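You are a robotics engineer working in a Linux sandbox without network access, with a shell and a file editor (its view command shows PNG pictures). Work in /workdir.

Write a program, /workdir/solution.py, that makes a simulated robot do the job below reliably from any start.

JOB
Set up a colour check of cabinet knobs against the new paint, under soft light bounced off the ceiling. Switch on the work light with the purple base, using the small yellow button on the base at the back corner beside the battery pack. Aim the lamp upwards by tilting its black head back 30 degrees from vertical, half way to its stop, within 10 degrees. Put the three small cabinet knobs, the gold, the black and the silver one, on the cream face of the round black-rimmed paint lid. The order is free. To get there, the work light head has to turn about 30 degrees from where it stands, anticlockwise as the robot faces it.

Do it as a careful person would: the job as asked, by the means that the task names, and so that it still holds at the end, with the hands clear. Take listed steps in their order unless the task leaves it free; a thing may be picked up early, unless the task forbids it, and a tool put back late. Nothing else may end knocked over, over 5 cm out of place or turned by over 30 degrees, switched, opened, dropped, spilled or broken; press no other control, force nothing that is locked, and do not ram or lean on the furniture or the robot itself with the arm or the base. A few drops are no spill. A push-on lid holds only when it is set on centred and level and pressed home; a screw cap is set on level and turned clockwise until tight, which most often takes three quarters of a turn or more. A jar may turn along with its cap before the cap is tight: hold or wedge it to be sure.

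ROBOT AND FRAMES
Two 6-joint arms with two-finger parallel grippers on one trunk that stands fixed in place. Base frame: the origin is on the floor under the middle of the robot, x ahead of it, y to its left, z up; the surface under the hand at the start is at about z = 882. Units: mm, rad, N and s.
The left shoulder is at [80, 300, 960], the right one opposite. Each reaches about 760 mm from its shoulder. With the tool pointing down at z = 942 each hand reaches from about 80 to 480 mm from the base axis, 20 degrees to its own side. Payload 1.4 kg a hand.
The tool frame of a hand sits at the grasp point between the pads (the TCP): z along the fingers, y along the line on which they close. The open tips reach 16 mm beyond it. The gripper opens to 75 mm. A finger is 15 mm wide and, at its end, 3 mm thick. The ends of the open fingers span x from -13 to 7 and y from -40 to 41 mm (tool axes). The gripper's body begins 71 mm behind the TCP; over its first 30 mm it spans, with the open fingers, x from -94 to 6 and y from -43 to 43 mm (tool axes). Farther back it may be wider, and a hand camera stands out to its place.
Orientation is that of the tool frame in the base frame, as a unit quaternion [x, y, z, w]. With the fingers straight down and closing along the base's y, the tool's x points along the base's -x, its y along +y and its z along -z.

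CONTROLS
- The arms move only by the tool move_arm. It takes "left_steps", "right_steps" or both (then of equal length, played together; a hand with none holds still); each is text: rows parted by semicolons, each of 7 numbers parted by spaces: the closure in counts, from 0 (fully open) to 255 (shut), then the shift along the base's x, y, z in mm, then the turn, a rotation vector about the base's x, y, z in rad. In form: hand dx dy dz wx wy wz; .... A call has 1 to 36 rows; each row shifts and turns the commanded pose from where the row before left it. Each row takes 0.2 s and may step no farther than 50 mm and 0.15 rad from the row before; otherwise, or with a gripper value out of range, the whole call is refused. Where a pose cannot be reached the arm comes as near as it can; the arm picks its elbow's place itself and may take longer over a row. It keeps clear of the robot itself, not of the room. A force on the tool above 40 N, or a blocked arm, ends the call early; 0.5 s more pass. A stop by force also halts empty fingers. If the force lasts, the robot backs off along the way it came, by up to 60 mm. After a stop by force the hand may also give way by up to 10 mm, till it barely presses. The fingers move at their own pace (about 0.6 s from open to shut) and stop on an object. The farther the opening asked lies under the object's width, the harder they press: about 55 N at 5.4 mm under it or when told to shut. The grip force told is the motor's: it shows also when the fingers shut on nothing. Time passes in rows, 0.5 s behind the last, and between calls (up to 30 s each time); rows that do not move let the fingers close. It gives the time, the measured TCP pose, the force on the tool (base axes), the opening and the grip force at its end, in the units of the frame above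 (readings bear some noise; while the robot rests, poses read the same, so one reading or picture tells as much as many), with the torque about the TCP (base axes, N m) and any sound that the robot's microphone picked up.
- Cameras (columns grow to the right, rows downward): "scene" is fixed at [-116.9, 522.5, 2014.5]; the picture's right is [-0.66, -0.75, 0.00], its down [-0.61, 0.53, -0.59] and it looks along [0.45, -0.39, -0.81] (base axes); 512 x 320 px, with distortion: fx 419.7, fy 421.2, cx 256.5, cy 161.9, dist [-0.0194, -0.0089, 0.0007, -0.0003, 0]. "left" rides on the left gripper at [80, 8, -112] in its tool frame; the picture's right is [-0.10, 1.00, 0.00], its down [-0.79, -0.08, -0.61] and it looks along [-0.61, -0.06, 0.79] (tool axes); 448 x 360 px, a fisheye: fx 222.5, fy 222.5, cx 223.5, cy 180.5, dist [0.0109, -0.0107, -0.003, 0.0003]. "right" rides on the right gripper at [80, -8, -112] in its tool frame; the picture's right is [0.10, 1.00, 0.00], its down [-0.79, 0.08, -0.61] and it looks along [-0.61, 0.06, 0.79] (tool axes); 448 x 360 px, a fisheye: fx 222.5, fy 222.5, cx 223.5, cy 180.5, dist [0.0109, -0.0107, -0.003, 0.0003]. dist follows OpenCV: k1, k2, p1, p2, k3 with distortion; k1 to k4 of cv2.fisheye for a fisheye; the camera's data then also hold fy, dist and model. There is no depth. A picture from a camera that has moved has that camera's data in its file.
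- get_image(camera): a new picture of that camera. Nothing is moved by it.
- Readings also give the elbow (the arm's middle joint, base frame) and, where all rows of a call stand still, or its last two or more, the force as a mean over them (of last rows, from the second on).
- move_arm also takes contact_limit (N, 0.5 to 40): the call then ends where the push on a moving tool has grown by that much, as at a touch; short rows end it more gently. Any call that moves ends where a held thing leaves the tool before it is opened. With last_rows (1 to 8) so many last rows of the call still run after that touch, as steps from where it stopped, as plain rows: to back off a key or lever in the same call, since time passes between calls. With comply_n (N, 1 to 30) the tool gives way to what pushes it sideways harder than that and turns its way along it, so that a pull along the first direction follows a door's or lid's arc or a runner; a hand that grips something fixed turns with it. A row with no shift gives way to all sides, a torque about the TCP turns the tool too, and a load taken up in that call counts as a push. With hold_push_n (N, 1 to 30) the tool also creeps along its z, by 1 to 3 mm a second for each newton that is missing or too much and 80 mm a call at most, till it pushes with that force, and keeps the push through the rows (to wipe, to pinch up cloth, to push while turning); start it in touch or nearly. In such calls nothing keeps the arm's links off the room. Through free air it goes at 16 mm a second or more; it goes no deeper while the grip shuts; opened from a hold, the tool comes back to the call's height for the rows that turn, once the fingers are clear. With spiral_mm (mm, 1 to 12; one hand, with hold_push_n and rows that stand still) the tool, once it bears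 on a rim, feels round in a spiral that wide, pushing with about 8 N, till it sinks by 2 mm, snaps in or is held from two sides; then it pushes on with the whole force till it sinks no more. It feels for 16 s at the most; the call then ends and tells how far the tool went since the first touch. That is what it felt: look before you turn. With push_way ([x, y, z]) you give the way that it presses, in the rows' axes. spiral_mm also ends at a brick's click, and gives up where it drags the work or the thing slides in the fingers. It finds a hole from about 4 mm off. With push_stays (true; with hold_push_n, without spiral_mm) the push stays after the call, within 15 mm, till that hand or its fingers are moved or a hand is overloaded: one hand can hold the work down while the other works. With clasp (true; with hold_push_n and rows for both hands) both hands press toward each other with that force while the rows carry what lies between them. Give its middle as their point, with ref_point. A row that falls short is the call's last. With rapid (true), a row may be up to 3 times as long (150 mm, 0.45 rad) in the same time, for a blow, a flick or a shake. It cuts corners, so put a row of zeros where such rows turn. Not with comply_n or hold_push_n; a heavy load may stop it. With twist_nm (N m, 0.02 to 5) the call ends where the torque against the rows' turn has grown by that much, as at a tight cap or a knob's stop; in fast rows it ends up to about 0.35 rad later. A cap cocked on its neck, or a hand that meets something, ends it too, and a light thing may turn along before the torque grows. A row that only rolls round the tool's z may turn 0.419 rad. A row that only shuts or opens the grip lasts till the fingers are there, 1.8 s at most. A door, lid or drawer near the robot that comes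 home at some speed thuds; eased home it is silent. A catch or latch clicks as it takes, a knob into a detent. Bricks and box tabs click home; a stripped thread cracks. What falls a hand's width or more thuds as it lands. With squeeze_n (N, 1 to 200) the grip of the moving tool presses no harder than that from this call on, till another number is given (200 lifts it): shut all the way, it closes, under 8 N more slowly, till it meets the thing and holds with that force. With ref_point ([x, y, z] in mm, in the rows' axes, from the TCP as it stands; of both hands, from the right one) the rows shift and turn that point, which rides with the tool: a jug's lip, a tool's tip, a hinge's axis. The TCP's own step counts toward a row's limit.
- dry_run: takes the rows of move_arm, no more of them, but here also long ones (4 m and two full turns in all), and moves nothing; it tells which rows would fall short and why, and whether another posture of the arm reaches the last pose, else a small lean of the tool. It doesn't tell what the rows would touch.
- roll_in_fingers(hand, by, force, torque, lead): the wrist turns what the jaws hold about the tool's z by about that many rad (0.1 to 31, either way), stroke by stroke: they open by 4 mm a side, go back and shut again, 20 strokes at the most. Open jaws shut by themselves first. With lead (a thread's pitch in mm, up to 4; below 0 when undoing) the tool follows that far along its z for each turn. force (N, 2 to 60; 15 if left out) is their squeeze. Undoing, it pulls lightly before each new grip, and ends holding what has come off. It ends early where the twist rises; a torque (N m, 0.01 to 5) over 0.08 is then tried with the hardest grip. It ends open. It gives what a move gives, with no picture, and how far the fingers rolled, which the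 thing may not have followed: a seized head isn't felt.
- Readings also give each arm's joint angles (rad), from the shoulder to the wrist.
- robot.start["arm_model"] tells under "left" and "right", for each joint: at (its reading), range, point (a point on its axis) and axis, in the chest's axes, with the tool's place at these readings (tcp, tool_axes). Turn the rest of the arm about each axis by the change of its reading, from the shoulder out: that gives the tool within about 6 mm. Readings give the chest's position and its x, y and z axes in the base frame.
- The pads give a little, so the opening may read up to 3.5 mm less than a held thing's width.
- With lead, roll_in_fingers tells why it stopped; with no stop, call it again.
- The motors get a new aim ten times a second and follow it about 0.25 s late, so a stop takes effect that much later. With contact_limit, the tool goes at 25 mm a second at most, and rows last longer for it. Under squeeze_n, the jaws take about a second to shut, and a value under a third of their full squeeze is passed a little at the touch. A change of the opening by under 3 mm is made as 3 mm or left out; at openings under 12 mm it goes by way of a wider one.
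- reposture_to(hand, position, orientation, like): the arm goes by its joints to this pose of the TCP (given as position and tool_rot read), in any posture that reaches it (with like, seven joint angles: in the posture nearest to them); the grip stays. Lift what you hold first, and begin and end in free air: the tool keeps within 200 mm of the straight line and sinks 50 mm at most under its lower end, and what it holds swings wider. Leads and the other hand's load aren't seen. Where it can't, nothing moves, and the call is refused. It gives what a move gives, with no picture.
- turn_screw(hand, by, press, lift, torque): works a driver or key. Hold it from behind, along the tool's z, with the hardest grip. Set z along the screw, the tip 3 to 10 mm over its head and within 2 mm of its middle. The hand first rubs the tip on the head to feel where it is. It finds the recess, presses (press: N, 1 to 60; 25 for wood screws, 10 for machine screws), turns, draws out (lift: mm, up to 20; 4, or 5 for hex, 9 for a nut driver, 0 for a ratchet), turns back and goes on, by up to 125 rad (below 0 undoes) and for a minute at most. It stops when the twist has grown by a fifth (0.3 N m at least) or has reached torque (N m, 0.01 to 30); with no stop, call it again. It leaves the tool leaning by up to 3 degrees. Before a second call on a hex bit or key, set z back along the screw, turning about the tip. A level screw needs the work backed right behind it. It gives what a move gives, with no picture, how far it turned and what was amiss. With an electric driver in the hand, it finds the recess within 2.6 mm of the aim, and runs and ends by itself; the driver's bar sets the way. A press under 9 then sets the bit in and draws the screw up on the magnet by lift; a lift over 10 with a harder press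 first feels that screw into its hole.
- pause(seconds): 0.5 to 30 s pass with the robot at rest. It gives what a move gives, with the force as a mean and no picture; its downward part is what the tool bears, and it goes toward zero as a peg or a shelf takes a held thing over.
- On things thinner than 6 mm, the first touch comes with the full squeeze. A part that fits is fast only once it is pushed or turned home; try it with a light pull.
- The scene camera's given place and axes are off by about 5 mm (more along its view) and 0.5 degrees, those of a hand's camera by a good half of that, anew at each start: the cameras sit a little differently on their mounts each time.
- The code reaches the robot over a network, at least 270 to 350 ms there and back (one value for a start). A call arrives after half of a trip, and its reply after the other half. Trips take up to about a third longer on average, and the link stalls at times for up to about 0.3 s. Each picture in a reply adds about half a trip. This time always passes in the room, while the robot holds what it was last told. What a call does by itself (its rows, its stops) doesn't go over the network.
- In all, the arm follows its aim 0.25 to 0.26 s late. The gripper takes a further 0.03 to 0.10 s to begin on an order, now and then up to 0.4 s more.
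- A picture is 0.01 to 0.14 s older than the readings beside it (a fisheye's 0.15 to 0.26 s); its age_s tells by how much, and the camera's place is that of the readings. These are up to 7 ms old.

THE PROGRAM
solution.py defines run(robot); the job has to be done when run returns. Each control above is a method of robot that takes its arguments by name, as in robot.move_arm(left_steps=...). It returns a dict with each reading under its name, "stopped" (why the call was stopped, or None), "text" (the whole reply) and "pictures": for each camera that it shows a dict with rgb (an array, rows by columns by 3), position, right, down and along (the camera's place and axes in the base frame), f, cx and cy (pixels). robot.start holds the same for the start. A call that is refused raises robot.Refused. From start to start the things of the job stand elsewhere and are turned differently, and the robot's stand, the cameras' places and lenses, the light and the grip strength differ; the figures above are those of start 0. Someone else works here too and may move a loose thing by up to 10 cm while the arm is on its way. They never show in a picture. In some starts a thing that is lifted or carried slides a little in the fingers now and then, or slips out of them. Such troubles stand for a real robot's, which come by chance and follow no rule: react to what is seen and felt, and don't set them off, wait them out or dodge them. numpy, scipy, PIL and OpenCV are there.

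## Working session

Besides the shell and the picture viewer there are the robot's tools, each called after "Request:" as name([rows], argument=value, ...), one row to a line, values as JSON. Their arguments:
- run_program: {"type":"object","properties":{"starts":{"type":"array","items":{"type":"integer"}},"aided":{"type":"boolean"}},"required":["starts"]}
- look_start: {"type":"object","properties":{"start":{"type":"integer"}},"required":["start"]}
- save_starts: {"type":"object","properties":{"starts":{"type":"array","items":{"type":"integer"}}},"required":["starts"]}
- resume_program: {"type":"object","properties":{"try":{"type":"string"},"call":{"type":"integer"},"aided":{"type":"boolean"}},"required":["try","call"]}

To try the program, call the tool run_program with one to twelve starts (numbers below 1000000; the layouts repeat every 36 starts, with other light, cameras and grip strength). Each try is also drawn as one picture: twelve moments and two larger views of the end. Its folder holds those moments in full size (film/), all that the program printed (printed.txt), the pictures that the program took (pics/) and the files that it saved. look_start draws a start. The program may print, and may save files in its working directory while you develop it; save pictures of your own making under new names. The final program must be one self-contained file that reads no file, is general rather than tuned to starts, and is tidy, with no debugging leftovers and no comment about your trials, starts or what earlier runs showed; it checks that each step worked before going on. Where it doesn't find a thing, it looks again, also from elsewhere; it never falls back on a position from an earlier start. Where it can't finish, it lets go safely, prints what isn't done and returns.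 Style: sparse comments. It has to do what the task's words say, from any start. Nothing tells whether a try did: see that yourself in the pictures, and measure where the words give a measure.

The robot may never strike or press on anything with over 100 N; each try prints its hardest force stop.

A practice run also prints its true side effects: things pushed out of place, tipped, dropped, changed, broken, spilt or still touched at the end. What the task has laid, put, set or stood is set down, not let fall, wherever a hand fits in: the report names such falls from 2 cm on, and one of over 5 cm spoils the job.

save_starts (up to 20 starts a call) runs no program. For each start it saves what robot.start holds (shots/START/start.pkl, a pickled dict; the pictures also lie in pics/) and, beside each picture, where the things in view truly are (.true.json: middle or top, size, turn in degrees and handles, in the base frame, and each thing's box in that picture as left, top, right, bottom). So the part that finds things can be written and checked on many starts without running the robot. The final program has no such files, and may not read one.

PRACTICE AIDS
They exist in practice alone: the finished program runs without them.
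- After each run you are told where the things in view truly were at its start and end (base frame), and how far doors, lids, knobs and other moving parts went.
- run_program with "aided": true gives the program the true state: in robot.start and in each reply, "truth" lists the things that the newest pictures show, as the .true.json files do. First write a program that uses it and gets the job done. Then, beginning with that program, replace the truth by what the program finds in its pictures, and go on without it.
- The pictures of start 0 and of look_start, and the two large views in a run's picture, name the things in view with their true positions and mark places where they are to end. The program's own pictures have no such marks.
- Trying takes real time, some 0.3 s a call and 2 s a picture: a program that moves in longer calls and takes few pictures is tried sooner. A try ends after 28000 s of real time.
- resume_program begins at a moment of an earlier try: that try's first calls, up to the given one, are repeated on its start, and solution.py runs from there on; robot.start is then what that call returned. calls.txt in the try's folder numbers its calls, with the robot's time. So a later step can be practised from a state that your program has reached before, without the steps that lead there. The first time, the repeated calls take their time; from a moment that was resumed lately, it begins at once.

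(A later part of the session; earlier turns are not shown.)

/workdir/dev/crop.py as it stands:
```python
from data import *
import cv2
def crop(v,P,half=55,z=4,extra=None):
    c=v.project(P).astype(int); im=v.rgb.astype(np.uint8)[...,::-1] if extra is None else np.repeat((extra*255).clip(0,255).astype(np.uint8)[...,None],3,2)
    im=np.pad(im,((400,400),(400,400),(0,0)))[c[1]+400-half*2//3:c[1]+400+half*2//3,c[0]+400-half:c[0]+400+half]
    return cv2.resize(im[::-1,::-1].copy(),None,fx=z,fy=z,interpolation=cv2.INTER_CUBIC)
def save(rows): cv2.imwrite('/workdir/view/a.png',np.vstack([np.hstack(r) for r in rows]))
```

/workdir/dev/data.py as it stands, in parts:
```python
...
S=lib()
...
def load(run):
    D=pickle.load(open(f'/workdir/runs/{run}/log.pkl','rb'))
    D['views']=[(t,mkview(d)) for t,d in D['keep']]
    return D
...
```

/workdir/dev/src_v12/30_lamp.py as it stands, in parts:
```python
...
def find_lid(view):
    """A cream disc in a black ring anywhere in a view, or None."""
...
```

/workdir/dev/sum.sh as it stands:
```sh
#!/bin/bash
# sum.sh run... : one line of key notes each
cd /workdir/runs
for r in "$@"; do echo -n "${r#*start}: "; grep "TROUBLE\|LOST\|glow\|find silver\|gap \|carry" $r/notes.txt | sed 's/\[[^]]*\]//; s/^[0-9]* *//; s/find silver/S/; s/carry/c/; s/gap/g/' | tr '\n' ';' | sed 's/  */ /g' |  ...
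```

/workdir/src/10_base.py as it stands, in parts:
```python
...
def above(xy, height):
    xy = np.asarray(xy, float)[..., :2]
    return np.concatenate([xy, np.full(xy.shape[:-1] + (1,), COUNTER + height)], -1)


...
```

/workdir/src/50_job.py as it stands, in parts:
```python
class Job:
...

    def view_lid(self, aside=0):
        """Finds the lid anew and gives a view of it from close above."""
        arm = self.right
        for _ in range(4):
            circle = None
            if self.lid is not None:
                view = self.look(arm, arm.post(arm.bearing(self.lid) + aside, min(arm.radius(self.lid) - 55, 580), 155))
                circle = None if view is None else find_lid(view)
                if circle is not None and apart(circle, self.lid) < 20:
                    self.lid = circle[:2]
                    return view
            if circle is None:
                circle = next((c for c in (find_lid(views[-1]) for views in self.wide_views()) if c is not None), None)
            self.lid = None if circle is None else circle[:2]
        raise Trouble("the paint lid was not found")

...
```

Request:
run_program(starts=[67,68,69,70,71,72,73,74,75,76,77,78])

```text
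start 67: the program ran to its end; ended at 406 s after 192 calls; force stops 0; side effects: none; picture: runs/018_start67/film.png
truly, at the start (base frame, mm): work light button middle [553.0, 162.0, 948.0], slid to -0.0 (shut 0.0, open 3.0); work light head middle [609.0, 41.0, 1030.0], turned to 0.0 degrees (shut 0.0, open 60.0); cabinet knob middle [517.0, -141.0, 929.0], turned 155.0 degrees; paint can lid middle [635.0, -172.0, 918.0], turned -90.0 degrees; cabinet knob middle [430.0, -96.0, 929.0], turned 116.0 degrees; cabinet knob middle [520.0, -194.0, 929.0], turned -81.0 degrees; dishwasher rinse button middle [388.0, -375.0, 755.0], slid to -0.0 (shut 0.0, open 3.0); flat screwdriver middle [529.0, -272.0, 929.0], turned 18.0 degrees; dishwasher start button middle [388.0, -435.0, 755.0], slid to -0.0 (shut 0.0, open 3.0); dishwasher cancel button middle [388.0, -495.0, 755.0], slid to -0.0 (shut 0.0, open 3.0); battery pack middle [545.0, 105.0, 968.0], turned 45.0 degrees; peninsula top drawer middle [605.0, 326.0, 774.0], slid to 0.0 (shut 0.0, open 400.0); terry rag middle [540.0, 514.0, 927.0], its own corners [[456.0, 551.0, 922.0], [426.0, 508.0, 925.0], [596.0, 510.0, 933.0], [644.0, 563.0, 919.0]], 35% lying open; paint brush middle [498.0, -555.0, 959.0], turned -170.0 degrees; work light middle [570.0, 80.0, 980.0], turned 45.0 degrees; painting set box middle [555.0, -600.0, 949.0], turned -169.0 degrees
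truly, at the end (base frame, mm): work light button middle [553.0, 162.0, 948.0], slid to -0.0 (shut 0.0, open 3.0); work light head middle [609.0, 41.0, 1030.0], turned to 28.0 degrees (shut 0.0, open 60.0); cabinet knob middle [647.0, -188.0, 936.0], turned 147.0 degrees; paint can lid middle [635.0, -172.0, 918.0], turned -90.0 degrees; cabinet knob middle [607.0, -172.0, 936.0], turned 101.0 degrees; cabinet knob middle [635.0, -137.0, 936.0], turned -78.0 degrees; paint brush middle [498.0, -555.0, 959.0], turned -170.0 degrees; flat screwdriver middle [529.0, -272.0, 929.0], turned 18.0 degrees; roller cover middle [502.0, -641.0, 982.0], turned -162.0 degrees; dishwasher start button middle [388.0, -435.0, 755.0], slid to -0.0 (shut 0.0, open 3.0); dishwasher rinse button middle [388.0, -375.0, 755.0], slid to -0.0 (shut 0.0, open 3.0); cardboard insert middle [555.0, -600.0, 935.0], turned -169.0 degrees; painting set box middle [555.0, -600.0, 949.0], turned -169.0 degrees; terry rag middle [540.0, 514.0, 927.0], its own corners [[456.0, 551.0, 922.0], [426.0, 508.0, 925.0], [596.0, 510.0, 933.0], [644.0, 563.0, 919.0]], 35% lying open; plaster flake middle [287.0, -802.0, 916.0], turned -40.0 degrees
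truly, parts that move: work light button slides from 0 (shut) to 3 (open) mm: -0 at the start, -0 to 1.2 on the way, -0 at the end; work light head turns from 0 (shut) to 60 (open) degrees: 0 at the start, 0 to 28 on the way, 28 at the end; dishwasher rinse button slides from 0 (shut) to 3 (open) mm: -0 at the start, -0 to -0 on the way, -0 at the end; dishwasher start button slides from 0 (shut) to 3 (open) mm: -0 at the start, -0 to -0 on the way, -0 at the end; dishwasher cancel button slides from 0 (shut) to 3 (open) mm: -0 at the start, -0 to -0 on the way, -0 at the end; peninsula top drawer slides from 0 (shut) to 400 (open) mm: 0 at the start, 0 to 0 on the way, 0 at the end

start 68: the program ran to its end; ended at 414 s after 190 calls; force stops 0; side effects: none; picture: runs/018_start68/film.png
truly, at the start (base frame, mm): work light button middle [553.0, 212.0, 948.0], slid to -0.0 (shut 0.0, open 3.0); work light head middle [609.0, 91.0, 1030.0], turned to 0.0 degrees (shut 0.0, open 60.0); cabinet knob middle [508.0, -57.0, 929.0], turned 147.0 degrees; paint can lid middle [635.0, -122.0, 918.0], turned -90.0 degrees; cabinet knob middle [423.0, 86.0, 929.0], turned -120.0 degrees; cabinet knob middle [511.0, -145.0, 929.0], turned -81.0 degrees; dishwasher rinse button middle [388.0, -325.0, 755.0], slid to -0.0 (shut 0.0, open 3.0); dishwasher start button middle [388.0, -385.0, 755.0], slid to -0.0 (shut 0.0, open 3.0); flat screwdriver middle [529.0, -222.0, 929.0], turned 18.0 degrees; dishwasher cancel button middle [388.0, -445.0, 755.0], slid to -0.0 (shut 0.0, open 3.0); paint brush middle [498.0, -505.0, 959.0], turned -170.0 degrees; battery pack middle [545.0, 155.0, 968.0], turned 45.0 degrees; work light middle [570.0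, 130.0, 980.0], turned 45.0 degrees; peninsula top drawer middle [605.0, 376.0, 774.0], slid to 0.0 (shut 0.0, open 400.0); terry rag middle [540.0, 564.0, 927.0], its own corners [[456.0, 601.0, 922.0], [426.0, 558.0, 925.0], [596.0, 560.0, 933.0], [644.0, 613.0, 919.0]], 35% lying open; painting set box middle [555.0, -550.0, 949.0], turned -169.0 degrees
truly, at the end (base frame, mm): work light button middle [553.0, 212.0, 948.0], slid to -0.0 (shut 0.0, open 3.0); work light head middle [609.0, 91.0, 1030.0], turned to 29.3 degrees (shut 0.0, open 60.0); cabinet knob middle [648.0, -133.0, 936.0], turned 133.0 degrees; paint can lid middle [635.0, -122.0, 918.0], turned -90.0 degrees; cabinet knob middle [602.0, -122.0, 936.0], turned -149.0 degrees; cabinet knob middle [630.0, -90.0, 936.0], turned -79.0 degrees; paint brush middle [498.0, -505.0, 959.0], turned -170.0 degrees; roller cover middle [502.0, -591.0, 982.0], turned -162.0 degrees; flat screwdriver middle [529.0, -222.0, 929.0], turned 18.0 degrees; cardboard insert middle [555.0, -550.0, 935.0], turned -169.0 degrees; painting set box middle [555.0, -550.0, 949.0], turned -169.0 degrees; dishwasher start button middle [388.0, -385.0, 755.0], slid to -0.0 (shut 0.0, open 3.0); dishwasher rinse button middle [388.0, -325.0, 755.0], slid to -0.0 (shut 0.0, open 3.0); plaster flake middle [287.0, -752.0, 916.0], turned -40.0 degrees; crumpled shrink wrap middle [410.0, -766.0, 929.0], its own corners [[324.0, -705.0, 921.0], [352.0, -840.0, 923.0], [479.0, -819.0, 917.0], [462.0, -701.0, 915.0]], 47% lying open
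truly, parts that move: work light button slides from 0 (shut) to 3 (open) mm: -0 at the start, -0 to 1.3 on the way, -0 at the end; work light head turns from 0 (shut) to 60 (open) degrees: 0 at the start, 0 to 29.3 on the way, 29.3 at the end; dishwasher rinse button slides from 0 (shut) to 3 (open) mm: -0 at the start, -0 to -0 on the way, -0 at the end; dishwasher start button slides from 0 (shut) to 3 (open) mm: -0 at the start, -0 to -0 on the way, -0 at the end; dishwasher cancel button slides from 0 (shut) to 3 (open) mm: -0 at the start, -0 to -0 on the way, -0 at the end; peninsula top drawer slides from 0 (shut) to 400 (open) mm: 0 at the start, 0 to 0 on the way, 0 at the end

start 69: the program ran to its end; ended at 425 s after 191 calls; force stops 0; side effects: none; picture: runs/018_start69/film.png
truly, at the start (base frame, mm): work light button middle [553.0, 112.0, 948.0], slid to -0.0 (shut 0.0, open 3.0); work light head middle [609.0, -9.0, 1030.0], turned to 0.0 degrees (shut 0.0, open 60.0); cabinet knob middle [467.0, -177.0, 929.0], turned -124.0 degrees; paint can lid middle [635.0, -222.0, 918.0], turned -90.0 degrees; cabinet knob middle [415.0, -96.0, 929.0], turned -60.0 degrees; cabinet knob middle [528.0, -230.0, 929.0], turned -93.0 degrees; flat screwdriver middle [529.0, -322.0, 929.0], turned 18.0 degrees; dishwasher rinse button middle [388.0, -425.0, 755.0], slid to -0.0 (shut 0.0, open 3.0); dishwasher start button middle [388.0, -485.0, 755.0], slid to -0.0 (shut 0.0, open 3.0); terry rag middle [540.0, 464.0, 927.0], its own corners [[456.0, 501.0, 922.0], [426.0, 458.0, 925.0], [596.0, 460.0, 933.0], [644.0, 513.0, 919.0]], 35% lying open; dishwasher cancel button middle [388.0, -545.0, 755.0], slid to -0.0 (shut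 0.0, open 3.0); peninsula top drawer middle [605.0, 276.0, 774.0], slid to 0.0 (shut 0.0, open 400.0); battery pack middle [545.0, 55.0, 968.0], turned 45.0 degrees; paint brush middle [498.0, -605.0, 959.0], turned -170.0 degrees; work light middle [570.0, 30.0, 980.0], turned 45.0 degrees; small terry rag middle [690.0, 401.0, 929.0], its own corners [[719.0, 498.0, 921.0], [686.0, 490.0, 933.0], [666.0, 315.0, 925.0], [719.0, 301.0, 918.0]], 33% lying open
truly, at the end (base frame, mm): work light button middle [553.0, 113.0, 948.0], slid to -0.0 (shut 0.0, open 3.0); work light head middle [609.0, -9.0, 1030.0], turned to 29.9 degrees (shut 0.0, open 60.0); cabinet knob middle [645.0, -236.0, 936.0], turned -135.0 degrees; paint can lid middle [635.0, -222.0, 918.0], turned -90.0 degrees; cabinet knob middle [607.0, -218.0, 936.0], turned -83.0 degrees; cabinet knob middle [636.0, -189.0, 936.0], turned -90.0 degrees; flat screwdriver middle [529.0, -322.0, 929.0], turned 18.0 degrees; paint brush middle [498.0, -605.0, 959.0], turned -170.0 degrees; dishwasher rinse button middle [388.0, -425.0, 755.0], slid to -0.0 (shut 0.0, open 3.0); roller cover middle [502.0, -691.0, 982.0], turned -162.0 degrees; terry rag middle [540.0, 464.0, 927.0], its own corners [[456.0, 501.0, 922.0], [426.0, 458.0, 925.0], [596.0, 460.0, 933.0], [644.0, 513.0, 919.0]], 35% lying open; cardboard insert middle [555.0, -650.0, 935.0], turned -169.0 degrees; painting set box middle [555.0, -650.0, 949.0], turned -169.0 degrees; paint pail middle [695.0, -375.0, 998.0], turned -90.0 degrees
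truly, parts that move: work light button slides from 0 (shut) to 3 (open) mm: -0 at the start, -0 to 1.5 on the way, -0 at the end; work light head turns from 0 (shut) to 60 (open) degrees: 0 at the start, 0 to 29.9 on the way, 29.9 at the end; dishwasher rinse button slides from 0 (shut) to 3 (open) mm: -0 at the start, -0 to -0 on the way, -0 at the end; dishwasher start button slides from 0 (shut) to 3 (open) mm: -0 at the start, -0 to -0 on the way, -0 at the end; dishwasher cancel button slides from 0 (shut) to 3 (open) mm: -0 at the start, -0 to -0 on the way, -0 at the end; peninsula top drawer slides from 0 (shut) to 400 (open) mm: 0 at the start, 0 to 0 on the way, 0 at the end; dishwasher door turns from 0 (shut) to 88 (open) degrees: -0 at the start, -0 to -0 on the way, -0 at the end

start 70: the program ran to its end; ended at 412 s after 189 calls; force stops 0; side effects: none; picture: runs/018_start70/film.png
truly, at the start (base frame, mm): work light button middle [553.0, 212.0, 948.0], slid to -0.0 (shut 0.0, open 3.0); work light head middle [609.0, 91.0, 1030.0], turned to 0.0 degrees (shut 0.0, open 60.0); cabinet knob middle [513.0, -103.0, 929.0], turned -2.0 degrees; paint can lid middle [635.0, -122.0, 918.0], turned -90.0 degrees; cabinet knob middle [425.0, 17.0, 929.0], turned -99.0 degrees; cabinet knob middle [458.0, -123.0, 929.0], turned -37.0 degrees; dishwasher rinse button middle [388.0, -325.0, 755.0], slid to -0.0 (shut 0.0, open 3.0); dishwasher start button middle [388.0, -385.0, 755.0], slid to -0.0 (shut 0.0, open 3.0); flat screwdriver middle [529.0, -222.0, 929.0], turned 18.0 degrees; dishwasher cancel button middle [388.0, -445.0, 755.0], slid to -0.0 (shut 0.0, open 3.0); paint brush middle [498.0, -505.0, 959.0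], turned -170.0 degrees; battery pack middle [545.0, 155.0, 968.0], turned 45.0 degrees; work light middle [570.0, 130.0, 980.0], turned 45.0 degrees; peninsula top drawer middle [605.0, 376.0, 774.0], slid to 0.0 (shut 0.0, open 400.0); terry rag middle [540.0, 564.0, 927.0], its own corners [[456.0, 601.0, 922.0], [426.0, 558.0, 925.0], [596.0, 560.0, 933.0], [644.0, 613.0, 919.0]], 35% lying open; painting set box middle [555.0, -550.0, 949.0], turned -169.0 degrees
truly, at the end (base frame, mm): work light button middle [553.0, 212.0, 948.0], slid to -0.0 (shut 0.0, open 3.0); work light head middle [609.0, 91.0, 1030.0], turned to 28.4 degrees (shut 0.0, open 60.0); cabinet knob middle [629.0, -90.0, 936.0], turned -6.0 degrees; paint can lid middle [635.0, -122.0, 918.0], turned -90.0 degrees; cabinet knob middle [603.0, -125.0, 936.0], turned -122.0 degrees; cabinet knob middle [644.0, -137.0, 936.0], turned -46.0 degrees; paint brush middle [498.0, -505.0, 959.0], turned -170.0 degrees; roller cover middle [502.0, -591.0, 982.0], turned -162.0 degrees; flat screwdriver middle [529.0, -222.0, 929.0], turned 18.0 degrees; cardboard insert middle [555.0, -550.0, 935.0], turned -169.0 degrees; painting set box middle [555.0, -550.0, 949.0], turned -169.0 degrees; dishwasher start button middle [388.0, -385.0, 755.0], slid to -0.0 (shut 0.0, open 3.0); plaster flake middle [287.0, -752.0, 916.0], turned -40.0 degrees; dishwasher rinse button middle [388.0, -325.0, 755.0], slid to -0.0 (shut 0.0, open 3.0); crumpled shrink wrap middle [410.0, -766.0, 929.0], its own corners [[324.0, -705.0, 921.0], [352.0, -840.0, 923.0], [479.0, -819.0, 917.0], [462.0, -701.0, 915.0]], 47% lying open; terry rag middle [540.0, 564.0, 927.0], its own corners [[456.0, 601.0, 922.0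], [426.0, 558.0, 925.0], [596.0, 560.0, 933.0], [644.0, 613.0, 919.0]], 35% lying open
truly, parts that move: work light button slides from 0 (shut) to 3 (open) mm: -0 at the start, -0 to 0.5 on the way, -0 at the end; work light head turns from 0 (shut) to 60 (open) degrees: 0 at the start, 0 to 28.4 on the way, 28.4 at the end; dishwasher rinse button slides from 0 (shut) to 3 (open) mm: -0 at the start, -0 to -0 on the way, -0 at the end; dishwasher start button slides from 0 (shut) to 3 (open) mm: -0 at the start, -0 to -0 on the way, -0 at the end; dishwasher cancel button slides from 0 (shut) to 3 (open) mm: -0 at the start, -0 to -0 on the way, -0 at the end; peninsula top drawer slides from 0 (shut) to 400 (open) mm: 0 at the start, 0 to 0 on the way, 0 at the end

start 71: the program ran to its end; ended at 415 s after 191 calls; force stops 0; side effects: none; picture: runs/018_start71/film.png
truly, at the start (base frame, mm): work light button middle [553.0, 162.0, 948.0], slid to -0.0 (shut 0.0, open 3.0); work light head middle [609.0, 41.0, 1030.0], turned to 0.0 degrees (shut 0.0, open 60.0); cabinet knob middle [478.0, -92.0, 929.0], turned 145.0 degrees; paint can lid middle [635.0, -172.0, 918.0], turned -90.0 degrees; cabinet knob middle [410.0, 36.0, 929.0], turned -149.0 degrees; cabinet knob middle [421.0, -149.0, 929.0], turned 96.0 degrees; flat screwdriver middle [529.0, -272.0, 929.0], turned 18.0 degrees; dishwasher start button middle [388.0, -435.0, 755.0], slid to -0.0 (shut 0.0, open 3.0); dishwasher cancel button middle [388.0, -495.0, 755.0], slid to -0.0 (shut 0.0, open 3.0); terry rag middle [540.0, 514.0, 927.0], its own corners [[456.0, 551.0, 922.0], [426.0, 508.0, 925.0], [596.0, 510.0, 933.0], [644.0, 563.0, 919.0]], 35%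 lying open; peninsula top drawer middle [605.0, 326.0, 774.0], slid to 0.0 (shut 0.0, open 400.0); battery pack middle [545.0, 105.0, 968.0], turned 45.0 degrees; paint brush middle [498.0, -555.0, 959.0], turned -170.0 degrees; work light middle [570.0, 80.0, 980.0], turned 45.0 degrees; painting set box middle [555.0, -600.0, 949.0], turned -169.0 degrees; cardboard insert middle [555.0, -600.0, 935.0], turned -169.0 degrees
truly, at the end (base frame, mm): work light button middle [553.0, 162.0, 948.0], slid to -0.0 (shut 0.0, open 3.0); work light head middle [609.0, 41.0, 1030.0], turned to 29.3 degrees (shut 0.0, open 60.0); cabinet knob middle [636.0, -138.0, 936.0], turned 134.0 degrees; paint can lid middle [635.0, -172.0, 918.0], turned -90.0 degrees; cabinet knob middle [601.0, -170.0, 936.0], turned -180.0 degrees; cabinet knob middle [642.0, -186.0, 936.0], turned 84.0 degrees; paint brush middle [498.0, -555.0, 959.0], turned -170.0 degrees; flat screwdriver middle [529.0, -272.0, 929.0], turned 18.0 degrees; roller cover middle [502.0, -641.0, 982.0], turned -162.0 degrees; dishwasher start button middle [388.0, -435.0, 755.0], slid to -0.0 (shut 0.0, open 3.0); dishwasher rinse button middle [388.0, -375.0, 755.0], slid to -0.0 (shut 0.0, open 3.0); cardboard insert middle [555.0, -600.0, 935.0], turned -169.0 degrees; painting set box middle [555.0, -600.0, 949.0], turned -169.0 degrees; terry rag middle [540.0, 514.0, 927.0], its own corners [[456.0, 551.0, 922.0], [426.0, 508.0, 925.0], [596.0, 510.0, 933.0], [644.0, 563.0, 919.0]], 35% lying open; plaster flake middle [287.0, -802.0, 916.0], turned -40.0 degrees; paint pail middle [695.0, -325.0, 998.0], turned -90.0 degrees
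truly, parts that move: work light button slides from 0 (shut) to 3 (open) mm: -0 at the start, -0 to 2.1 on the way, -0 at the end; work light head turns from 0 (shut) to 60 (open) degrees: 0 at the start, 0 to 29.3 on the way, 29.3 at the end; dishwasher start button slides from 0 (shut) to 3 (open) mm: -0 at the start, -0 to -0 on the way, -0 at the end; dishwasher cancel button slides from 0 (shut) to 3 (open) mm: -0 at the start, -0 to -0 on the way, -0 at the end; peninsula top drawer slides from 0 (shut) to 400 (open) mm: 0 at the start, 0 to 0 on the way, 0 at the end; dishwasher door turns from 0 (shut) to 88 (open) degrees: -0 at the start, -0 to -0 on the way, -0 at the end; dishwasher rinse button slides from 0 (shut) to 3 (open) mm: -0 at the start, -0 to -0 on the way, -0 at the end

start 72: the program ran to its end; ended at 417 s after 191 calls; force stops 0; side effects: none; picture: runs/018_start72/film.png
truly, at the start (base frame, mm): work light button middle [553.0, 262.0, 948.0], slid to -0.0 (shut 0.0, open 3.0); work light head middle [609.0, 141.0, 1030.0], turned to 0.0 degrees (shut 0.0, open 60.0); cabinet knob middle [526.0, 10.0, 929.0], turned -99.0 degrees; paint can lid middle [635.0, -72.0, 918.0], turned -90.0 degrees; cabinet knob middle [420.0, 52.0, 929.0], turned 132.0 degrees; cabinet knob middle [509.0, -40.0, 929.0], turned 22.0 degrees; dishwasher rinse button middle [388.0, -275.0, 755.0], slid to -0.0 (shut 0.0, open 3.0); dishwasher start button middle [388.0, -335.0, 755.0], slid to -0.0 (shut 0.0, open 3.0); dishwasher cancel button middle [388.0, -395.0, 755.0], slid to -0.0 (shut 0.0, open 3.0); flat screwdriver middle [529.0, -172.0, 929.0], turned 18.0 degrees; paint brush middle [498.0, -455.0, 959.0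], turned -170.0 degrees; battery pack middle [545.0, 205.0, 968.0], turned 45.0 degrees; work light middle [570.0, 180.0, 980.0], turned 45.0 degrees; painting set box middle [555.0, -500.0, 949.0], turned -169.0 degrees; cardboard insert middle [555.0, -500.0, 935.0], turned -169.0 degrees; roller cover middle [502.0, -541.0, 982.0], turned -162.0 degrees
truly, at the end (base frame, mm): work light button middle [553.0, 262.0, 948.0], slid to -0.0 (shut 0.0, open 3.0); work light head middle [610.0, 141.0, 1030.0], turned to 29.1 degrees (shut 0.0, open 60.0); cabinet knob middle [641.0, -86.0, 936.0], turned -113.0 degrees; paint can lid middle [635.0, -72.0, 918.0], turned -90.0 degrees; cabinet knob middle [596.0, -80.0, 936.0], turned 110.0 degrees; cabinet knob middle [620.0, -44.0, 936.0], turned 13.0 degrees; paint brush middle [498.0, -455.0, 959.0], turned -170.0 degrees; roller cover middle [502.0, -541.0, 982.0], turned -162.0 degrees; cardboard insert middle [555.0, -500.0, 935.0], turned -169.0 degrees; painting set box middle [555.0, -500.0, 949.0], turned -169.0 degrees; plaster flake middle [287.0, -702.0, 916.0], turned -40.0 degrees; flat screwdriver middle [529.0, -172.0, 929.0], turned 18.0 degrees; dishwasher cancel button middle [388.0, -395.0, 755.0], slid to -0.0 (shut 0.0, open 3.0); dishwasher start button middle [388.0, -335.0, 755.0], slid to -0.0 (shut 0.0, open 3.0); crumpled shrink wrap middle [410.0, -716.0, 929.0], its own corners [[324.0, -655.0, 921.0], [352.0, -790.0, 923.0], [479.0, -769.0, 917.0], [462.0, -651.0, 915.0]], 47% lying open; dishwasher rinse button middle [388.0, -275.0, 755.0], slid to -0.0 (shut 0.0, open 3.0)
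truly, parts that move: work light button slides from 0 (shut) to 3 (open) mm: -0 at the start, -0 to 2.7 on the way, -0 at the end; work light head turns from 0 (shut) to 60 (open) degrees: 0 at the start, 0 to 29.1 on the way, 29.1 at the end; dishwasher rinse button slides from 0 (shut) to 3 (open) mm: -0 at the start, -0 to -0 on the way, -0 at the end; dishwasher start button slides from 0 (shut) to 3 (open) mm: -0 at the start, -0 to -0 on the way, -0 at the end; dishwasher cancel button slides from 0 (shut) to 3 (open) mm: -0 at the start, -0 to -0 on the way, -0 at the end; peninsula top drawer slides from 0 (shut) to 400 (open) mm: 0 at the start, 0 to 0 on the way, 0 at the end

start 73: the program ran to its end; ended at 405 s after 190 calls; force stops 0; side effects: none; picture: runs/018_start73/film.png
truly, at the start (base frame, mm): work light button middle [553.0, 212.0, 948.0], slid to -0.0 (shut 0.0, open 3.0); work light head middle [609.0, 91.0, 1030.0], turned to 0.0 degrees (shut 0.0, open 60.0); cabinet knob middle [463.0, -18.0, 929.0], turned -77.0 degrees; paint can lid middle [649.0, -70.0, 918.0], turned 179.0 degrees; cabinet knob middle [405.0, 94.0, 929.0], turned 123.0 degrees; cabinet knob middle [446.0, -128.0, 929.0], turned 111.0 degrees; dishwasher rinse button middle [388.0, -325.0, 755.0], slid to -0.0 (shut 0.0, open 3.0); dishwasher start button middle [388.0, -385.0, 755.0], slid to -0.0 (shut 0.0, open 3.0); flat screwdriver middle [529.0, -222.0, 929.0], turned 18.0 degrees; dishwasher cancel button middle [388.0, -445.0, 755.0], slid to -0.0 (shut 0.0, open 3.0); paint brush middle [498.0, -505.0, 959.0], turned -170.0 degrees; battery pack middle [545.0, 155.0, 968.0], turned 45.0 degrees; work light middle [570.0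, 130.0, 980.0], turned 45.0 degrees; peninsula top drawer middle [605.0, 376.0, 774.0], slid to 0.0 (shut 0.0, open 400.0); terry rag middle [540.0, 564.0, 927.0], its own corners [[456.0, 601.0, 922.0], [426.0, 558.0, 925.0], [596.0, 560.0, 933.0], [644.0, 613.0, 919.0]], 35% lying open; painting set box middle [555.0, -550.0, 949.0], turned -169.0 degrees
truly, at the end (base frame, mm): work light button middle [553.0, 212.0, 948.0], slid to -0.0 (shut 0.0, open 3.0); work light head middle [609.0, 91.0, 1030.0], turned to 30.2 degrees (shut 0.0, open 60.0); cabinet knob middle [634.0, -42.0, 936.0], turned -88.0 degrees; paint can lid middle [649.0, -70.0, 918.0], turned 179.0 degrees; cabinet knob middle [603.0, -79.0, 936.0], turned 96.0 degrees; cabinet knob middle [651.0, -86.0, 936.0], turned 105.0 degrees; paint brush middle [498.0, -505.0, 959.0], turned -170.0 degrees; roller cover middle [502.0, -591.0, 982.0], turned -162.0 degrees; flat screwdriver middle [529.0, -222.0, 929.0], turned 18.0 degrees; cardboard insert middle [555.0, -550.0, 935.0], turned -169.0 degrees; painting set box middle [555.0, -550.0, 949.0], turned -169.0 degrees; dishwasher rinse button middle [388.0, -325.0, 755.0], slid to -0.0 (shut 0.0, open 3.0); plaster flake middle [287.0, -752.0, 916.0], turned -40.0 degrees; terry rag middle [540.0, 564.0, 927.0], its own corners [[456.0, 601.0, 922.0], [426.0, 558.0, 925.0], [596.0, 560.0, 933.0], [644.0, 613.0, 919.0]], 35% lying open; crumpled shrink wrap middle [410.0, -766.0, 929.0], its own corners [[324.0, -705.0, 921.0], [352.0, -840.0, 923.0], [479.0, -819.0, 917.0], [462.0, -701.0, 915.0]], 47% lying open
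truly, parts that move: work light button slides from 0 (shut) to 3 (open) mm: -0 at the start, -0 to 2 on the way, -0 at the end; work light head turns from 0 (shut) to 60 (open) degrees: 0 at the start, 0 to 30.2 on the way, 30.2 at the end; dishwasher rinse button slides from 0 (shut) to 3 (open) mm: -0 at the start, -0 to -0 on the way, -0 at the end; dishwasher start button slides from 0 (shut) to 3 (open) mm: -0 at the start, -0 to -0 on the way, -0 at the end; dishwasher cancel button slides from 0 (shut) to 3 (open) mm: -0 at the start, -0 to -0 on the way, -0 at the end; peninsula top drawer slides from 0 (shut) to 400 (open) mm: 0 at the start, 0 to 0 on the way, 0 at the end

start 74: the program ran to its end; ended at 421 s after 202 calls; force stops 0; side effects: none; picture: runs/018_start74/film.png
truly, at the start (base frame, mm): work light button middle [553.0, 212.0, 948.0], slid to -0.0 (shut 0.0, open 3.0); work light head middle [609.0, 91.0, 1030.0], turned to 0.0 degrees (shut 0.0, open 60.0); cabinet knob middle [477.0, -69.0, 929.0], turned -10.0 degrees; paint can lid middle [635.0, -122.0, 918.0], turned -90.0 degrees; cabinet knob middle [433.0, -16.0, 929.0], turned 76.0 degrees; cabinet knob middle [419.0, -132.0, 929.0], turned -97.0 degrees; dishwasher rinse button middle [388.0, -325.0, 755.0], slid to -0.0 (shut 0.0, open 3.0); dishwasher start button middle [388.0, -385.0, 755.0], slid to -0.0 (shut 0.0, open 3.0); flat screwdriver middle [529.0, -222.0, 929.0], turned 18.0 degrees; dishwasher cancel button middle [388.0, -445.0, 755.0], slid to -0.0 (shut 0.0, open 3.0); paint brush middle [498.0, -505.0, 959.0], turned -170.0 degrees; battery pack middle [545.0, 155.0, 968.0], turned 45.0 degrees; work light middle [570.0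, 130.0, 980.0], turned 45.0 degrees; peninsula top drawer middle [605.0, 376.0, 774.0], slid to 0.0 (shut 0.0, open 400.0); terry rag middle [540.0, 564.0, 927.0], its own corners [[456.0, 601.0, 922.0], [426.0, 558.0, 925.0], [596.0, 560.0, 933.0], [644.0, 613.0, 919.0]], 35% lying open; painting set box middle [555.0, -550.0, 949.0], turned -169.0 degrees
truly, at the end (base frame, mm): work light button middle [553.0, 212.0, 948.0], slid to -0.0 (shut 0.0, open 3.0); work light head middle [609.0, 91.0, 1030.0], turned to 29.5 degrees (shut 0.0, open 60.0); cabinet knob middle [631.0, -90.0, 936.0], turned -19.0 degrees; paint can lid middle [635.0, -122.0, 918.0], turned -90.0 degrees; cabinet knob middle [600.0, -126.0, 936.0], turned 56.0 degrees; cabinet knob middle [646.0, -135.0, 936.0], turned -107.0 degrees; paint brush middle [498.0, -505.0, 959.0], turned -170.0 degrees; roller cover middle [502.0, -591.0, 982.0], turned -162.0 degrees; flat screwdriver middle [529.0, -222.0, 929.0], turned 18.0 degrees; cardboard insert middle [555.0, -550.0, 935.0], turned -169.0 degrees; painting set box middle [555.0, -550.0, 949.0], turned -169.0 degrees; dishwasher cancel button middle [388.0, -445.0, 755.0], slid to -0.0 (shut 0.0, open 3.0); dishwasher start button middle [388.0, -385.0, 755.0], slid to -0.0 (shut 0.0, open 3.0); dishwasher rinse button middle [388.0, -325.0, 755.0], slid to -0.0 (shut 0.0, open 3.0); plaster flake middle [287.0, -752.0, 916.0], turned -40.0 degrees; terry rag middle [540.0, 564.0, 927.0], its own corners [[456.0, 601.0, 922.0], [426.0, 558.0, 925.0], [596.0, 560.0, 933.0], [644.0, 613.0, 919.0]], 35% lying open
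truly, parts that move: work light button slides from 0 (shut) to 3 (open) mm: -0 at the start, -0 to 1.5 on the way, -0 at the end; work light head turns from 0 (shut) to 60 (open) degrees: 0 at the start, 0 to 29.5 on the way, 29.5 at the end; dishwasher rinse button slides from 0 (shut) to 3 (open) mm: -0 at the start, -0 to -0 on the way, -0 at the end; dishwasher start button slides from 0 (shut) to 3 (open) mm: -0 at the start, -0 to -0 on the way, -0 at the end; dishwasher cancel button slides from 0 (shut) to 3 (open) mm: -0 at the start, -0 to -0 on the way, -0 at the end; peninsula top drawer slides from 0 (shut) to 400 (open) mm: 0 at the start, 0 to 0 on the way, 0 at the end

start 75: the program ran to its end; ended at 405 s after 189 calls; force stops 0; side effects: none; picture: runs/018_start75/film.png
truly, at the start (base frame, mm): work light button middle [553.0, 162.0, 948.0], slid to -0.0 (shut 0.0, open 3.0); work light head middle [609.0, 41.0, 1030.0], turned to 0.0 degrees (shut 0.0, open 60.0); cabinet knob middle [514.0, -126.0, 929.0], turned 43.0 degrees; paint can lid middle [635.0, -172.0, 918.0], turned -90.0 degrees; cabinet knob middle [423.0, -69.0, 929.0], turned -172.0 degrees; cabinet knob middle [517.0, -183.0, 929.0], turned -153.0 degrees; dishwasher rinse button middle [388.0, -375.0, 755.0], slid to -0.0 (shut 0.0, open 3.0); flat screwdriver middle [529.0, -272.0, 929.0], turned 18.0 degrees; dishwasher start button middle [388.0, -435.0, 755.0], slid to -0.0 (shut 0.0, open 3.0); dishwasher cancel button middle [388.0, -495.0, 755.0], slid to -0.0 (shut 0.0, open 3.0); terry rag middle [540.0, 514.0, 927.0], its own corners [[456.0, 551.0, 922.0], [426.0, 508.0, 925.0], [596.0, 510.0, 933.0], [644.0, 563.0, 919.0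]], 35% lying open; peninsula top drawer middle [605.0, 326.0, 774.0], slid to 0.0 (shut 0.0, open 400.0); battery pack middle [545.0, 105.0, 968.0], turned 45.0 degrees; paint brush middle [498.0, -555.0, 959.0], turned -170.0 degrees; work light middle [570.0, 80.0, 980.0], turned 45.0 degrees; painting set box middle [555.0, -600.0, 949.0], turned -169.0 degrees
truly, at the end (base frame, mm): work light button middle [553.0, 162.0, 948.0], slid to -0.0 (shut 0.0, open 3.0); work light head middle [609.0, 41.0, 1030.0], turned to 29.5 degrees (shut 0.0, open 60.0); cabinet knob middle [648.0, -187.0, 936.0], turned 33.0 degrees; paint can lid middle [635.0, -172.0, 918.0], turned -90.0 degrees; cabinet knob middle [605.0, -172.0, 936.0], turned 168.0 degrees; cabinet knob middle [636.0, -136.0, 936.0], turned -152.0 degrees; paint brush middle [498.0, -555.0, 959.0], turned -170.0 degrees; flat screwdriver middle [529.0, -272.0, 929.0], turned 18.0 degrees; roller cover middle [502.0, -641.0, 982.0], turned -162.0 degrees; dishwasher start button middle [388.0, -435.0, 755.0], slid to -0.0 (shut 0.0, open 3.0); dishwasher rinse button middle [388.0, -375.0, 755.0], slid to -0.0 (shut 0.0, open 3.0); cardboard insert middle [555.0, -600.0, 935.0], turned -169.0 degrees; painting set box middle [555.0, -600.0, 949.0], turned -169.0 degrees; terry rag middle [540.0, 514.0, 927.0], its own corners [[456.0, 551.0, 922.0], [426.0, 508.0, 925.0], [596.0, 510.0, 933.0], [644.0, 563.0, 919.0]], 35% lying open; plaster flake middle [287.0, -802.0, 916.0], turned -40.0 degrees; paint pail middle [695.0, -325.0, 998.0], turned -90.0 degrees
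truly, parts that move: work light button slides from 0 (shut) to 3 (open) mm: -0 at the start, -0 to 2.5 on the way, -0 at the end; work light head turns from 0 (shut) to 60 (open) degrees: 0 at the start, 0 to 29.5 on the way, 29.5 at the end; dishwasher rinse button slides from 0 (shut) to 3 (open) mm: -0 at the start, -0 to -0 on the way, -0 at the end; dishwasher start button slides from 0 (shut) to 3 (open) mm: -0 at the start, -0 to -0 on the way, -0 at the end; dishwasher cancel button slides from 0 (shut) to 3 (open) mm: -0 at the start, -0 to -0 on the way, -0 at the end; peninsula top drawer slides from 0 (shut) to 400 (open) mm: 0 at the start, 0 to 0 on the way, 0 at the end

start 76: the program ran to its end; ended at 405 s after 189 calls; force stops 0; side effects: none; picture: runs/018_start76/film.png
truly, at the start (base frame, mm): work light button middle [553.0, 212.0, 948.0], slid to -0.0 (shut 0.0, open 3.0); work light head middle [609.0, 91.0, 1030.0], turned to 0.0 degrees (shut 0.0, open 60.0); cabinet knob middle [528.0, -96.0, 929.0], turned -16.0 degrees; paint can lid middle [635.0, -122.0, 918.0], turned -90.0 degrees; cabinet knob middle [422.0, -58.0, 929.0], turned 78.0 degrees; cabinet knob middle [453.0, -116.0, 929.0], turned 63.0 degrees; dishwasher rinse button middle [388.0, -325.0, 755.0], slid to -0.0 (shut 0.0, open 3.0); dishwasher start button middle [388.0, -385.0, 755.0], slid to -0.0 (shut 0.0, open 3.0); flat screwdriver middle [529.0, -222.0, 929.0], turned 18.0 degrees; dishwasher cancel button middle [388.0, -445.0, 755.0], slid to -0.0 (shut 0.0, open 3.0); paint brush middle [498.0, -505.0, 959.0], turned -170.0 degrees; battery pack middle [545.0, 155.0, 968.0], turned 45.0 degrees; work light middle [570.0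, 130.0, 980.0], turned 45.0 degrees; peninsula top drawer middle [605.0, 376.0, 774.0], slid to 0.0 (shut 0.0, open 400.0); painting set box middle [555.0, -550.0, 949.0], turned -169.0 degrees; cardboard insert middle [555.0, -550.0, 935.0], turned -169.0 degrees
truly, at the end (base frame, mm): work light button middle [554.0, 213.0, 948.0], slid to -0.0 (shut 0.0, open 3.0); work light head middle [609.0, 91.0, 1030.0], turned to 30.9 degrees (shut 0.0, open 60.0); cabinet knob middle [629.0, -90.0, 936.0], turned -19.0 degrees; paint can lid middle [635.0, -122.0, 918.0], turned -90.0 degrees; cabinet knob middle [597.0, -125.0, 936.0], turned 63.0 degrees; cabinet knob middle [641.0, -137.0, 936.0], turned 53.0 degrees; paint brush middle [498.0, -505.0, 959.0], turned -170.0 degrees; roller cover middle [502.0, -591.0, 982.0], turned -162.0 degrees; flat screwdriver middle [529.0, -222.0, 929.0], turned 18.0 degrees; cardboard insert middle [555.0, -550.0, 935.0], turned -169.0 degrees; painting set box middle [555.0, -550.0, 949.0], turned -169.0 degrees; dishwasher start button middle [388.0, -385.0, 755.0], slid to -0.0 (shut 0.0, open 3.0); dishwasher rinse button middle [388.0, -325.0, 755.0], slid to -0.0 (shut 0.0, open 3.0); plaster flake middle [287.0, -752.0, 916.0], turned -40.0 degrees; crumpled shrink wrap middle [410.0, -766.0, 929.0], its own corners [[324.0, -705.0, 921.0], [352.0, -840.0, 923.0], [479.0, -819.0, 917.0], [462.0, -701.0, 915.0]], 47% lying open
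truly, parts that move: work light button slides from 0 (shut) to 3 (open) mm: -0 at the start, -0 to 1.1 on the way, -0 at the end; work light head turns from 0 (shut) to 60 (open) degrees: 0 at the start, 0 to 30.9 on the way, 30.9 at the end; dishwasher rinse button slides from 0 (shut) to 3 (open) mm: -0 at the start, -0 to -0 on the way, -0 at the end; dishwasher start button slides from 0 (shut) to 3 (open) mm: -0 at the start, -0 to -0 on the way, -0 at the end; dishwasher cancel button slides from 0 (shut) to 3 (open) mm: -0 at the start, -0 to -0 on the way, -0 at the end; peninsula top drawer slides from 0 (shut) to 400 (open) mm: 0 at the start, 0 to 0 on the way, 0 at the end

start 77: the program ran to its end; ended at 415 s after 191 calls; force stops 0; side effects: none; picture: runs/018_start77/film.png
truly, at the start (base frame, mm): work light button middle [553.0, 112.0, 948.0], slid to -0.0 (shut 0.0, open 3.0); work light head middle [609.0, -9.0, 1030.0], turned to 0.0 degrees (shut 0.0, open 60.0); cabinet knob middle [465.0, -179.0, 929.0], turned -54.0 degrees; paint can lid middle [635.0, -222.0, 918.0], turned -90.0 degrees; cabinet knob middle [408.0, -93.0, 929.0], turned 124.0 degrees; cabinet knob middle [477.0, -231.0, 929.0], turned 104.0 degrees; flat screwdriver middle [529.0, -322.0, 929.0], turned 18.0 degrees; dishwasher rinse button middle [388.0, -425.0, 755.0], slid to -0.0 (shut 0.0, open 3.0); dishwasher start button middle [388.0, -485.0, 755.0], slid to -0.0 (shut 0.0, open 3.0); terry rag middle [540.0, 464.0, 927.0], its own corners [[456.0, 501.0, 922.0], [426.0, 458.0, 925.0], [596.0, 460.0, 933.0], [644.0, 513.0, 919.0]], 35% lying open; dishwasher cancel button middle [388.0, -545.0, 755.0], slid to -0.0 (shut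 0.0, open 3.0); peninsula top drawer middle [605.0, 276.0, 774.0], slid to 0.0 (shut 0.0, open 400.0); battery pack middle [545.0, 55.0, 968.0], turned 45.0 degrees; paint brush middle [498.0, -605.0, 959.0], turned -170.0 degrees; work light middle [570.0, 30.0, 980.0], turned 45.0 degrees; small terry rag middle [690.0, 401.0, 929.0], its own corners [[719.0, 498.0, 921.0], [686.0, 490.0, 933.0], [666.0, 315.0, 925.0], [719.0, 301.0, 918.0]], 33% lying open
truly, at the end (base frame, mm): work light button middle [553.0, 112.0, 948.0], slid to -0.0 (shut 0.0, open 3.0); work light head middle [608.0, -9.0, 1030.0], turned to 30.0 degrees (shut 0.0, open 60.0); cabinet knob middle [644.0, -238.0, 936.0], turned -65.0 degrees; paint can lid middle [635.0, -222.0, 918.0], turned -90.0 degrees; cabinet knob middle [601.0, -219.0, 936.0], turned 101.0 degrees; cabinet knob middle [634.0, -190.0, 936.0], turned 105.0 degrees; flat screwdriver middle [529.0, -322.0, 929.0], turned 18.0 degrees; paint brush middle [498.0, -605.0, 959.0], turned -170.0 degrees; dishwasher rinse button middle [388.0, -425.0, 755.0], slid to -0.0 (shut 0.0, open 3.0); terry rag middle [540.0, 464.0, 927.0], its own corners [[456.0, 501.0, 922.0], [426.0, 458.0, 925.0], [596.0, 460.0, 933.0], [644.0, 513.0, 919.0]], 35% lying open; roller cover middle [502.0, -691.0, 982.0], turned -162.0 degrees; cardboard insert middle [555.0, -650.0, 935.0], turned -169.0 degrees; painting set box middle [555.0, -650.0, 949.0], turned -169.0 degrees; paint pail middle [695.0, -375.0, 998.0], turned -90.0 degrees
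truly, parts that move: work light button slides from 0 (shut) to 3 (open) mm: -0 at the start, -0 to 1.5 on the way, -0 at the end; work light head turns from 0 (shut) to 60 (open) degrees: 0 at the start, 0 to 30 on the way, 30 at the end; dishwasher rinse button slides from 0 (shut) to 3 (open) mm: -0 at the start, -0 to -0 on the way, -0 at the end; dishwasher start button slides from 0 (shut) to 3 (open) mm: -0 at the start, -0 to -0 on the way, -0 at the end; dishwasher cancel button slides from 0 (shut) to 3 (open) mm: -0 at the start, -0 to -0 on the way, -0 at the end; peninsula top drawer slides from 0 (shut) to 400 (open) mm: 0 at the start, 0 to 0 on the way, 0 at the end; dishwasher door turns from 0 (shut) to 88 (open) degrees: -0 at the start, -0 to -0 on the way, -0 at the end

start 78: the program ran to its end; ended at 420 s after 190 calls; force stops 0; side effects: none; picture: runs/018_start78/film.png
truly, at the start (base frame, mm): work light button middle [553.0, 162.0, 948.0], slid to -0.0 (shut 0.0, open 3.0); work light head middle [609.0, 41.0, 1030.0], turned to 0.0 degrees (shut 0.0, open 60.0); cabinet knob middle [488.0, -126.0, 929.0], turned 97.0 degrees; paint can lid middle [635.0, -172.0, 918.0], turned -90.0 degrees; cabinet knob middle [410.0, -104.0, 929.0], turned 33.0 degrees; cabinet knob middle [421.0, -169.0, 929.0], turned -160.0 degrees; dishwasher rinse button middle [388.0, -375.0, 755.0], slid to -0.0 (shut 0.0, open 3.0); flat screwdriver middle [529.0, -272.0, 929.0], turned 18.0 degrees; dishwasher start button middle [388.0, -435.0, 755.0], slid to -0.0 (shut 0.0, open 3.0); dishwasher cancel button middle [388.0, -495.0, 755.0], slid to -0.0 (shut 0.0, open 3.0); peninsula top drawer middle [605.0, 326.0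, 774.0], slid to 0.0 (shut 0.0, open 400.0); battery pack middle [545.0, 105.0, 968.0], turned 45.0 degrees; terry rag middle [540.0, 514.0, 927.0], its own corners [[456.0, 551.0, 922.0], [426.0, 508.0, 925.0], [596.0, 510.0, 933.0], [644.0, 563.0, 919.0]], 35% lying open; paint brush middle [498.0, -555.0, 959.0], turned -170.0 degrees; work light middle [570.0, 80.0, 980.0], turned 45.0 degrees; painting set box middle [555.0, -600.0, 949.0], turned -169.0 degrees
truly, at the end (base frame, mm): work light button middle [553.0, 162.0, 948.0], slid to -0.0 (shut 0.0, open 3.0); work light head middle [609.0, 41.0, 1030.0], turned to 28.5 degrees (shut 0.0, open 60.0); cabinet knob middle [633.0, -141.0, 936.0], turned 90.0 degrees; paint can lid middle [635.0, -172.0, 918.0], turned -90.0 degrees; cabinet knob middle [601.0, -171.0, 936.0], turned 16.0 degrees; cabinet knob middle [642.0, -185.0, 936.0], turned -170.0 degrees; paint brush middle [498.0, -555.0, 959.0], turned -170.0 degrees; flat screwdriver middle [529.0, -272.0, 929.0], turned 18.0 degrees; roller cover middle [502.0, -641.0, 982.0], turned -162.0 degrees; dishwasher start button middle [388.0, -435.0, 755.0], slid to -0.0 (shut 0.0, open 3.0); dishwasher rinse button middle [388.0, -375.0, 755.0], slid to -0.0 (shut 0.0, open 3.0); cardboard insert middle [555.0, -600.0, 935.0], turned -169.0 degrees; painting set box middle [555.0, -600.0, 949.0], turned -169.0 degrees; plaster flake middle [287.0, -802.0, 916.0], turned -40.0 degrees; crumpled shrink wrap middle [410.0, -816.0, 929.0], its own corners [[324.0, -755.0, 921.0], [352.0, -890.0, 923.0], [479.0, -869.0, 917.0], [462.0, -751.0, 915.0]], 47% lying open; paint pail middle [695.0, -325.0, 998.0], turned -90.0 degrees
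truly, parts that move: work light button slides from 0 (shut) to 3 (open) mm: -0 at the start, -0 to 2.3 on the way, -0 at the end; work light head turns from 0 (shut) to 60 (open) degrees: 0 at the start, 0 to 28.5 on the way, 28.5 at the end; dishwasher rinse button slides from 0 (shut) to 3 (open) mm: -0 at the start, -0 to -0 on the way, -0 at the end; dishwasher start button slides from 0 (shut) to 3 (open) mm: -0 at the start, -0 to -0 on the way, -0 at the end; dishwasher cancel button slides from 0 (shut) to 3 (open) mm: -0 at the start, -0 to -0 on the way, -0 at the end; peninsula top drawer slides from 0 (shut) to 400 (open) mm: 0 at the start, 0 to 0 on the way, 0 at the end
```

```bash
cd /workdir; dev/sum.sh 018_start{67..78}; grep -v "find\|rest" runs/018_start74/notes.txt | cut -c1-110 | sed -n 1,200p | grep -A22 "button" | head -40; cd dev; python3 - <<'E'
from crop import *
rows=[];r=[]
for run in [f'018_start{i}' for i in range(67,79)]+[f'013_start{i}' for i in (55,56,57,59,60,61,62,63,64,65,66)]+['017_start58']:
    D=load(run)
    v=[v for t,v in D['views'] if t.startswith('view_lid')][-1]
    c=S.find_lid(v); im=crop(v,S.above(c,15),66,2)
    cv2.putText(im,run[9:],(5,20),0,0.6,(0,0,255),2); r.append(im)
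    if len(r)==6: rows.append(r); r=[]
save(rows)
E
```

```text
67: S 4 0.74;S 1 0.78;S 1 0.75;g 29.20;c 16 29.20;S 1 0.45;g 28.90;c 16 28.90;S 1 0.41;g 29.20;c 16 29.20;S 1 0.42;glow 0.41 0;glow 1.01 1;

68: S 4 0.79;S 1 0.81;S 1 0.78;g 29.10;c 16 29.10;S 1 0.54;g 29.10;c 16 29.10;S 1 0.54;g 29.40;c 16 29.40;S 1 0.53;glow 0.39 0;glow 1.02 1;

69: S 4 0.77;S 1 0.88;S 1 0.73;g 28.60;c 16 28.60;S 1 0.52;g 28.90;c 16 28.90;S 1 0.53;g 28.90;c 16 28.90;S 1 0.54;glow 0.36 0;glow 0.94 1;

70: S 4 0.74;g 29.30;c 16 29.30;S 1 0.78;S 1 0.81;S 1 0.64;g 28.90;c 16 28.90;S 1 0.44;g 28.90;c 16 28.90;S 1 0.47;glow 0.45 0;glow 1.22 1;

71: S 4 0.71;g 29.00;c 16 29.00;S 1 0.82;S 1 0.77;S 1 0.77;g 29.30;c 16 29.30;S 1 0.54;g 29.30;c 16 29.30;S 1 0.47;glow 0.42 0;glow 1.02 1;

72: S 4 0.71;S 1 0.79;S 1 0.67;g 29.00;c 16 29.00;S 1 0.56;g 29.00;c 16 29.00;S 1 0.57;g 29.40;c 16 29.40;S 1 0.56;glow 0.39 0;glow 1.13 1;

73: S 4 0.76;g 28.80;c 16 28.80;S 1 0.82;S 1 0.81;S 1 0.79;g 29.20;c 16 29.20;S 1 0.42;g 28.80;c 16 28.80;S 1 0.39;glow 0.42 0;glow 1.10 1;

74: S 4 0.74;g 29.50;c 16 29.50;S 1 0.77;S 1 0.84;S 1 0.71;g 29.50;c 16 29.50;S 1 0.55;g 29.50;c 16 29.50;S 1 0.48;glow 0.40 0;glow 1.05 1;

75: S 4 0.77;S 1 0.82;S 1 0.78;g 28.90;c 16 28.90;S 1 0.47;g 28.90;c 16 28.80;S 1 0.49;g 29.10;c 16 29.10;S 1 0.46;glow 0.35 0;glow 0.97 1;

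76: S 4 0.76;g 29.40;c 16 29.40;S 1 0.81;S 1 0.80;S 1 0.77;g 29.40;c 16 29.40;S 1 0.46;g 28.90;c 16 28.90;S 1 0.50;glow 0.47 0;glow 1.12 1;

77: S 4 0.82;S 1 0.68;S 1 0.68;g 29.40;c 16 29.40;S 1 0.52;g 29.40;c 16 29.40;S 1 0.52;g 28.80;c 16 29.10;S 1 0.59;glow 0.35 0;glow 0.92 1;

78: S 4 0.75;g 29.50;c 16 29.50;S 1 0.79;S 1 0.81;S 1 0.82;g 29.30;c 16 29.30;S 1 0.50;g 29.30;c 16 29.30;S 1 0.52;glow 0.39 0;glow 1.02 1;

182 button 42 [1.9 0.5 0. ]
185 button 42 [1.4 0.5 0. ]
188    press [0. 1.5 9.5] [4.4 1.2 1.4] 0
189    press [-0.4 -0.3 2.9] [5.1 0.6 2.6] 0
190    press [ 0.2 -1.2 1.2] [7.2 1.3 3.2] 1
198 glow 1.05 1
```

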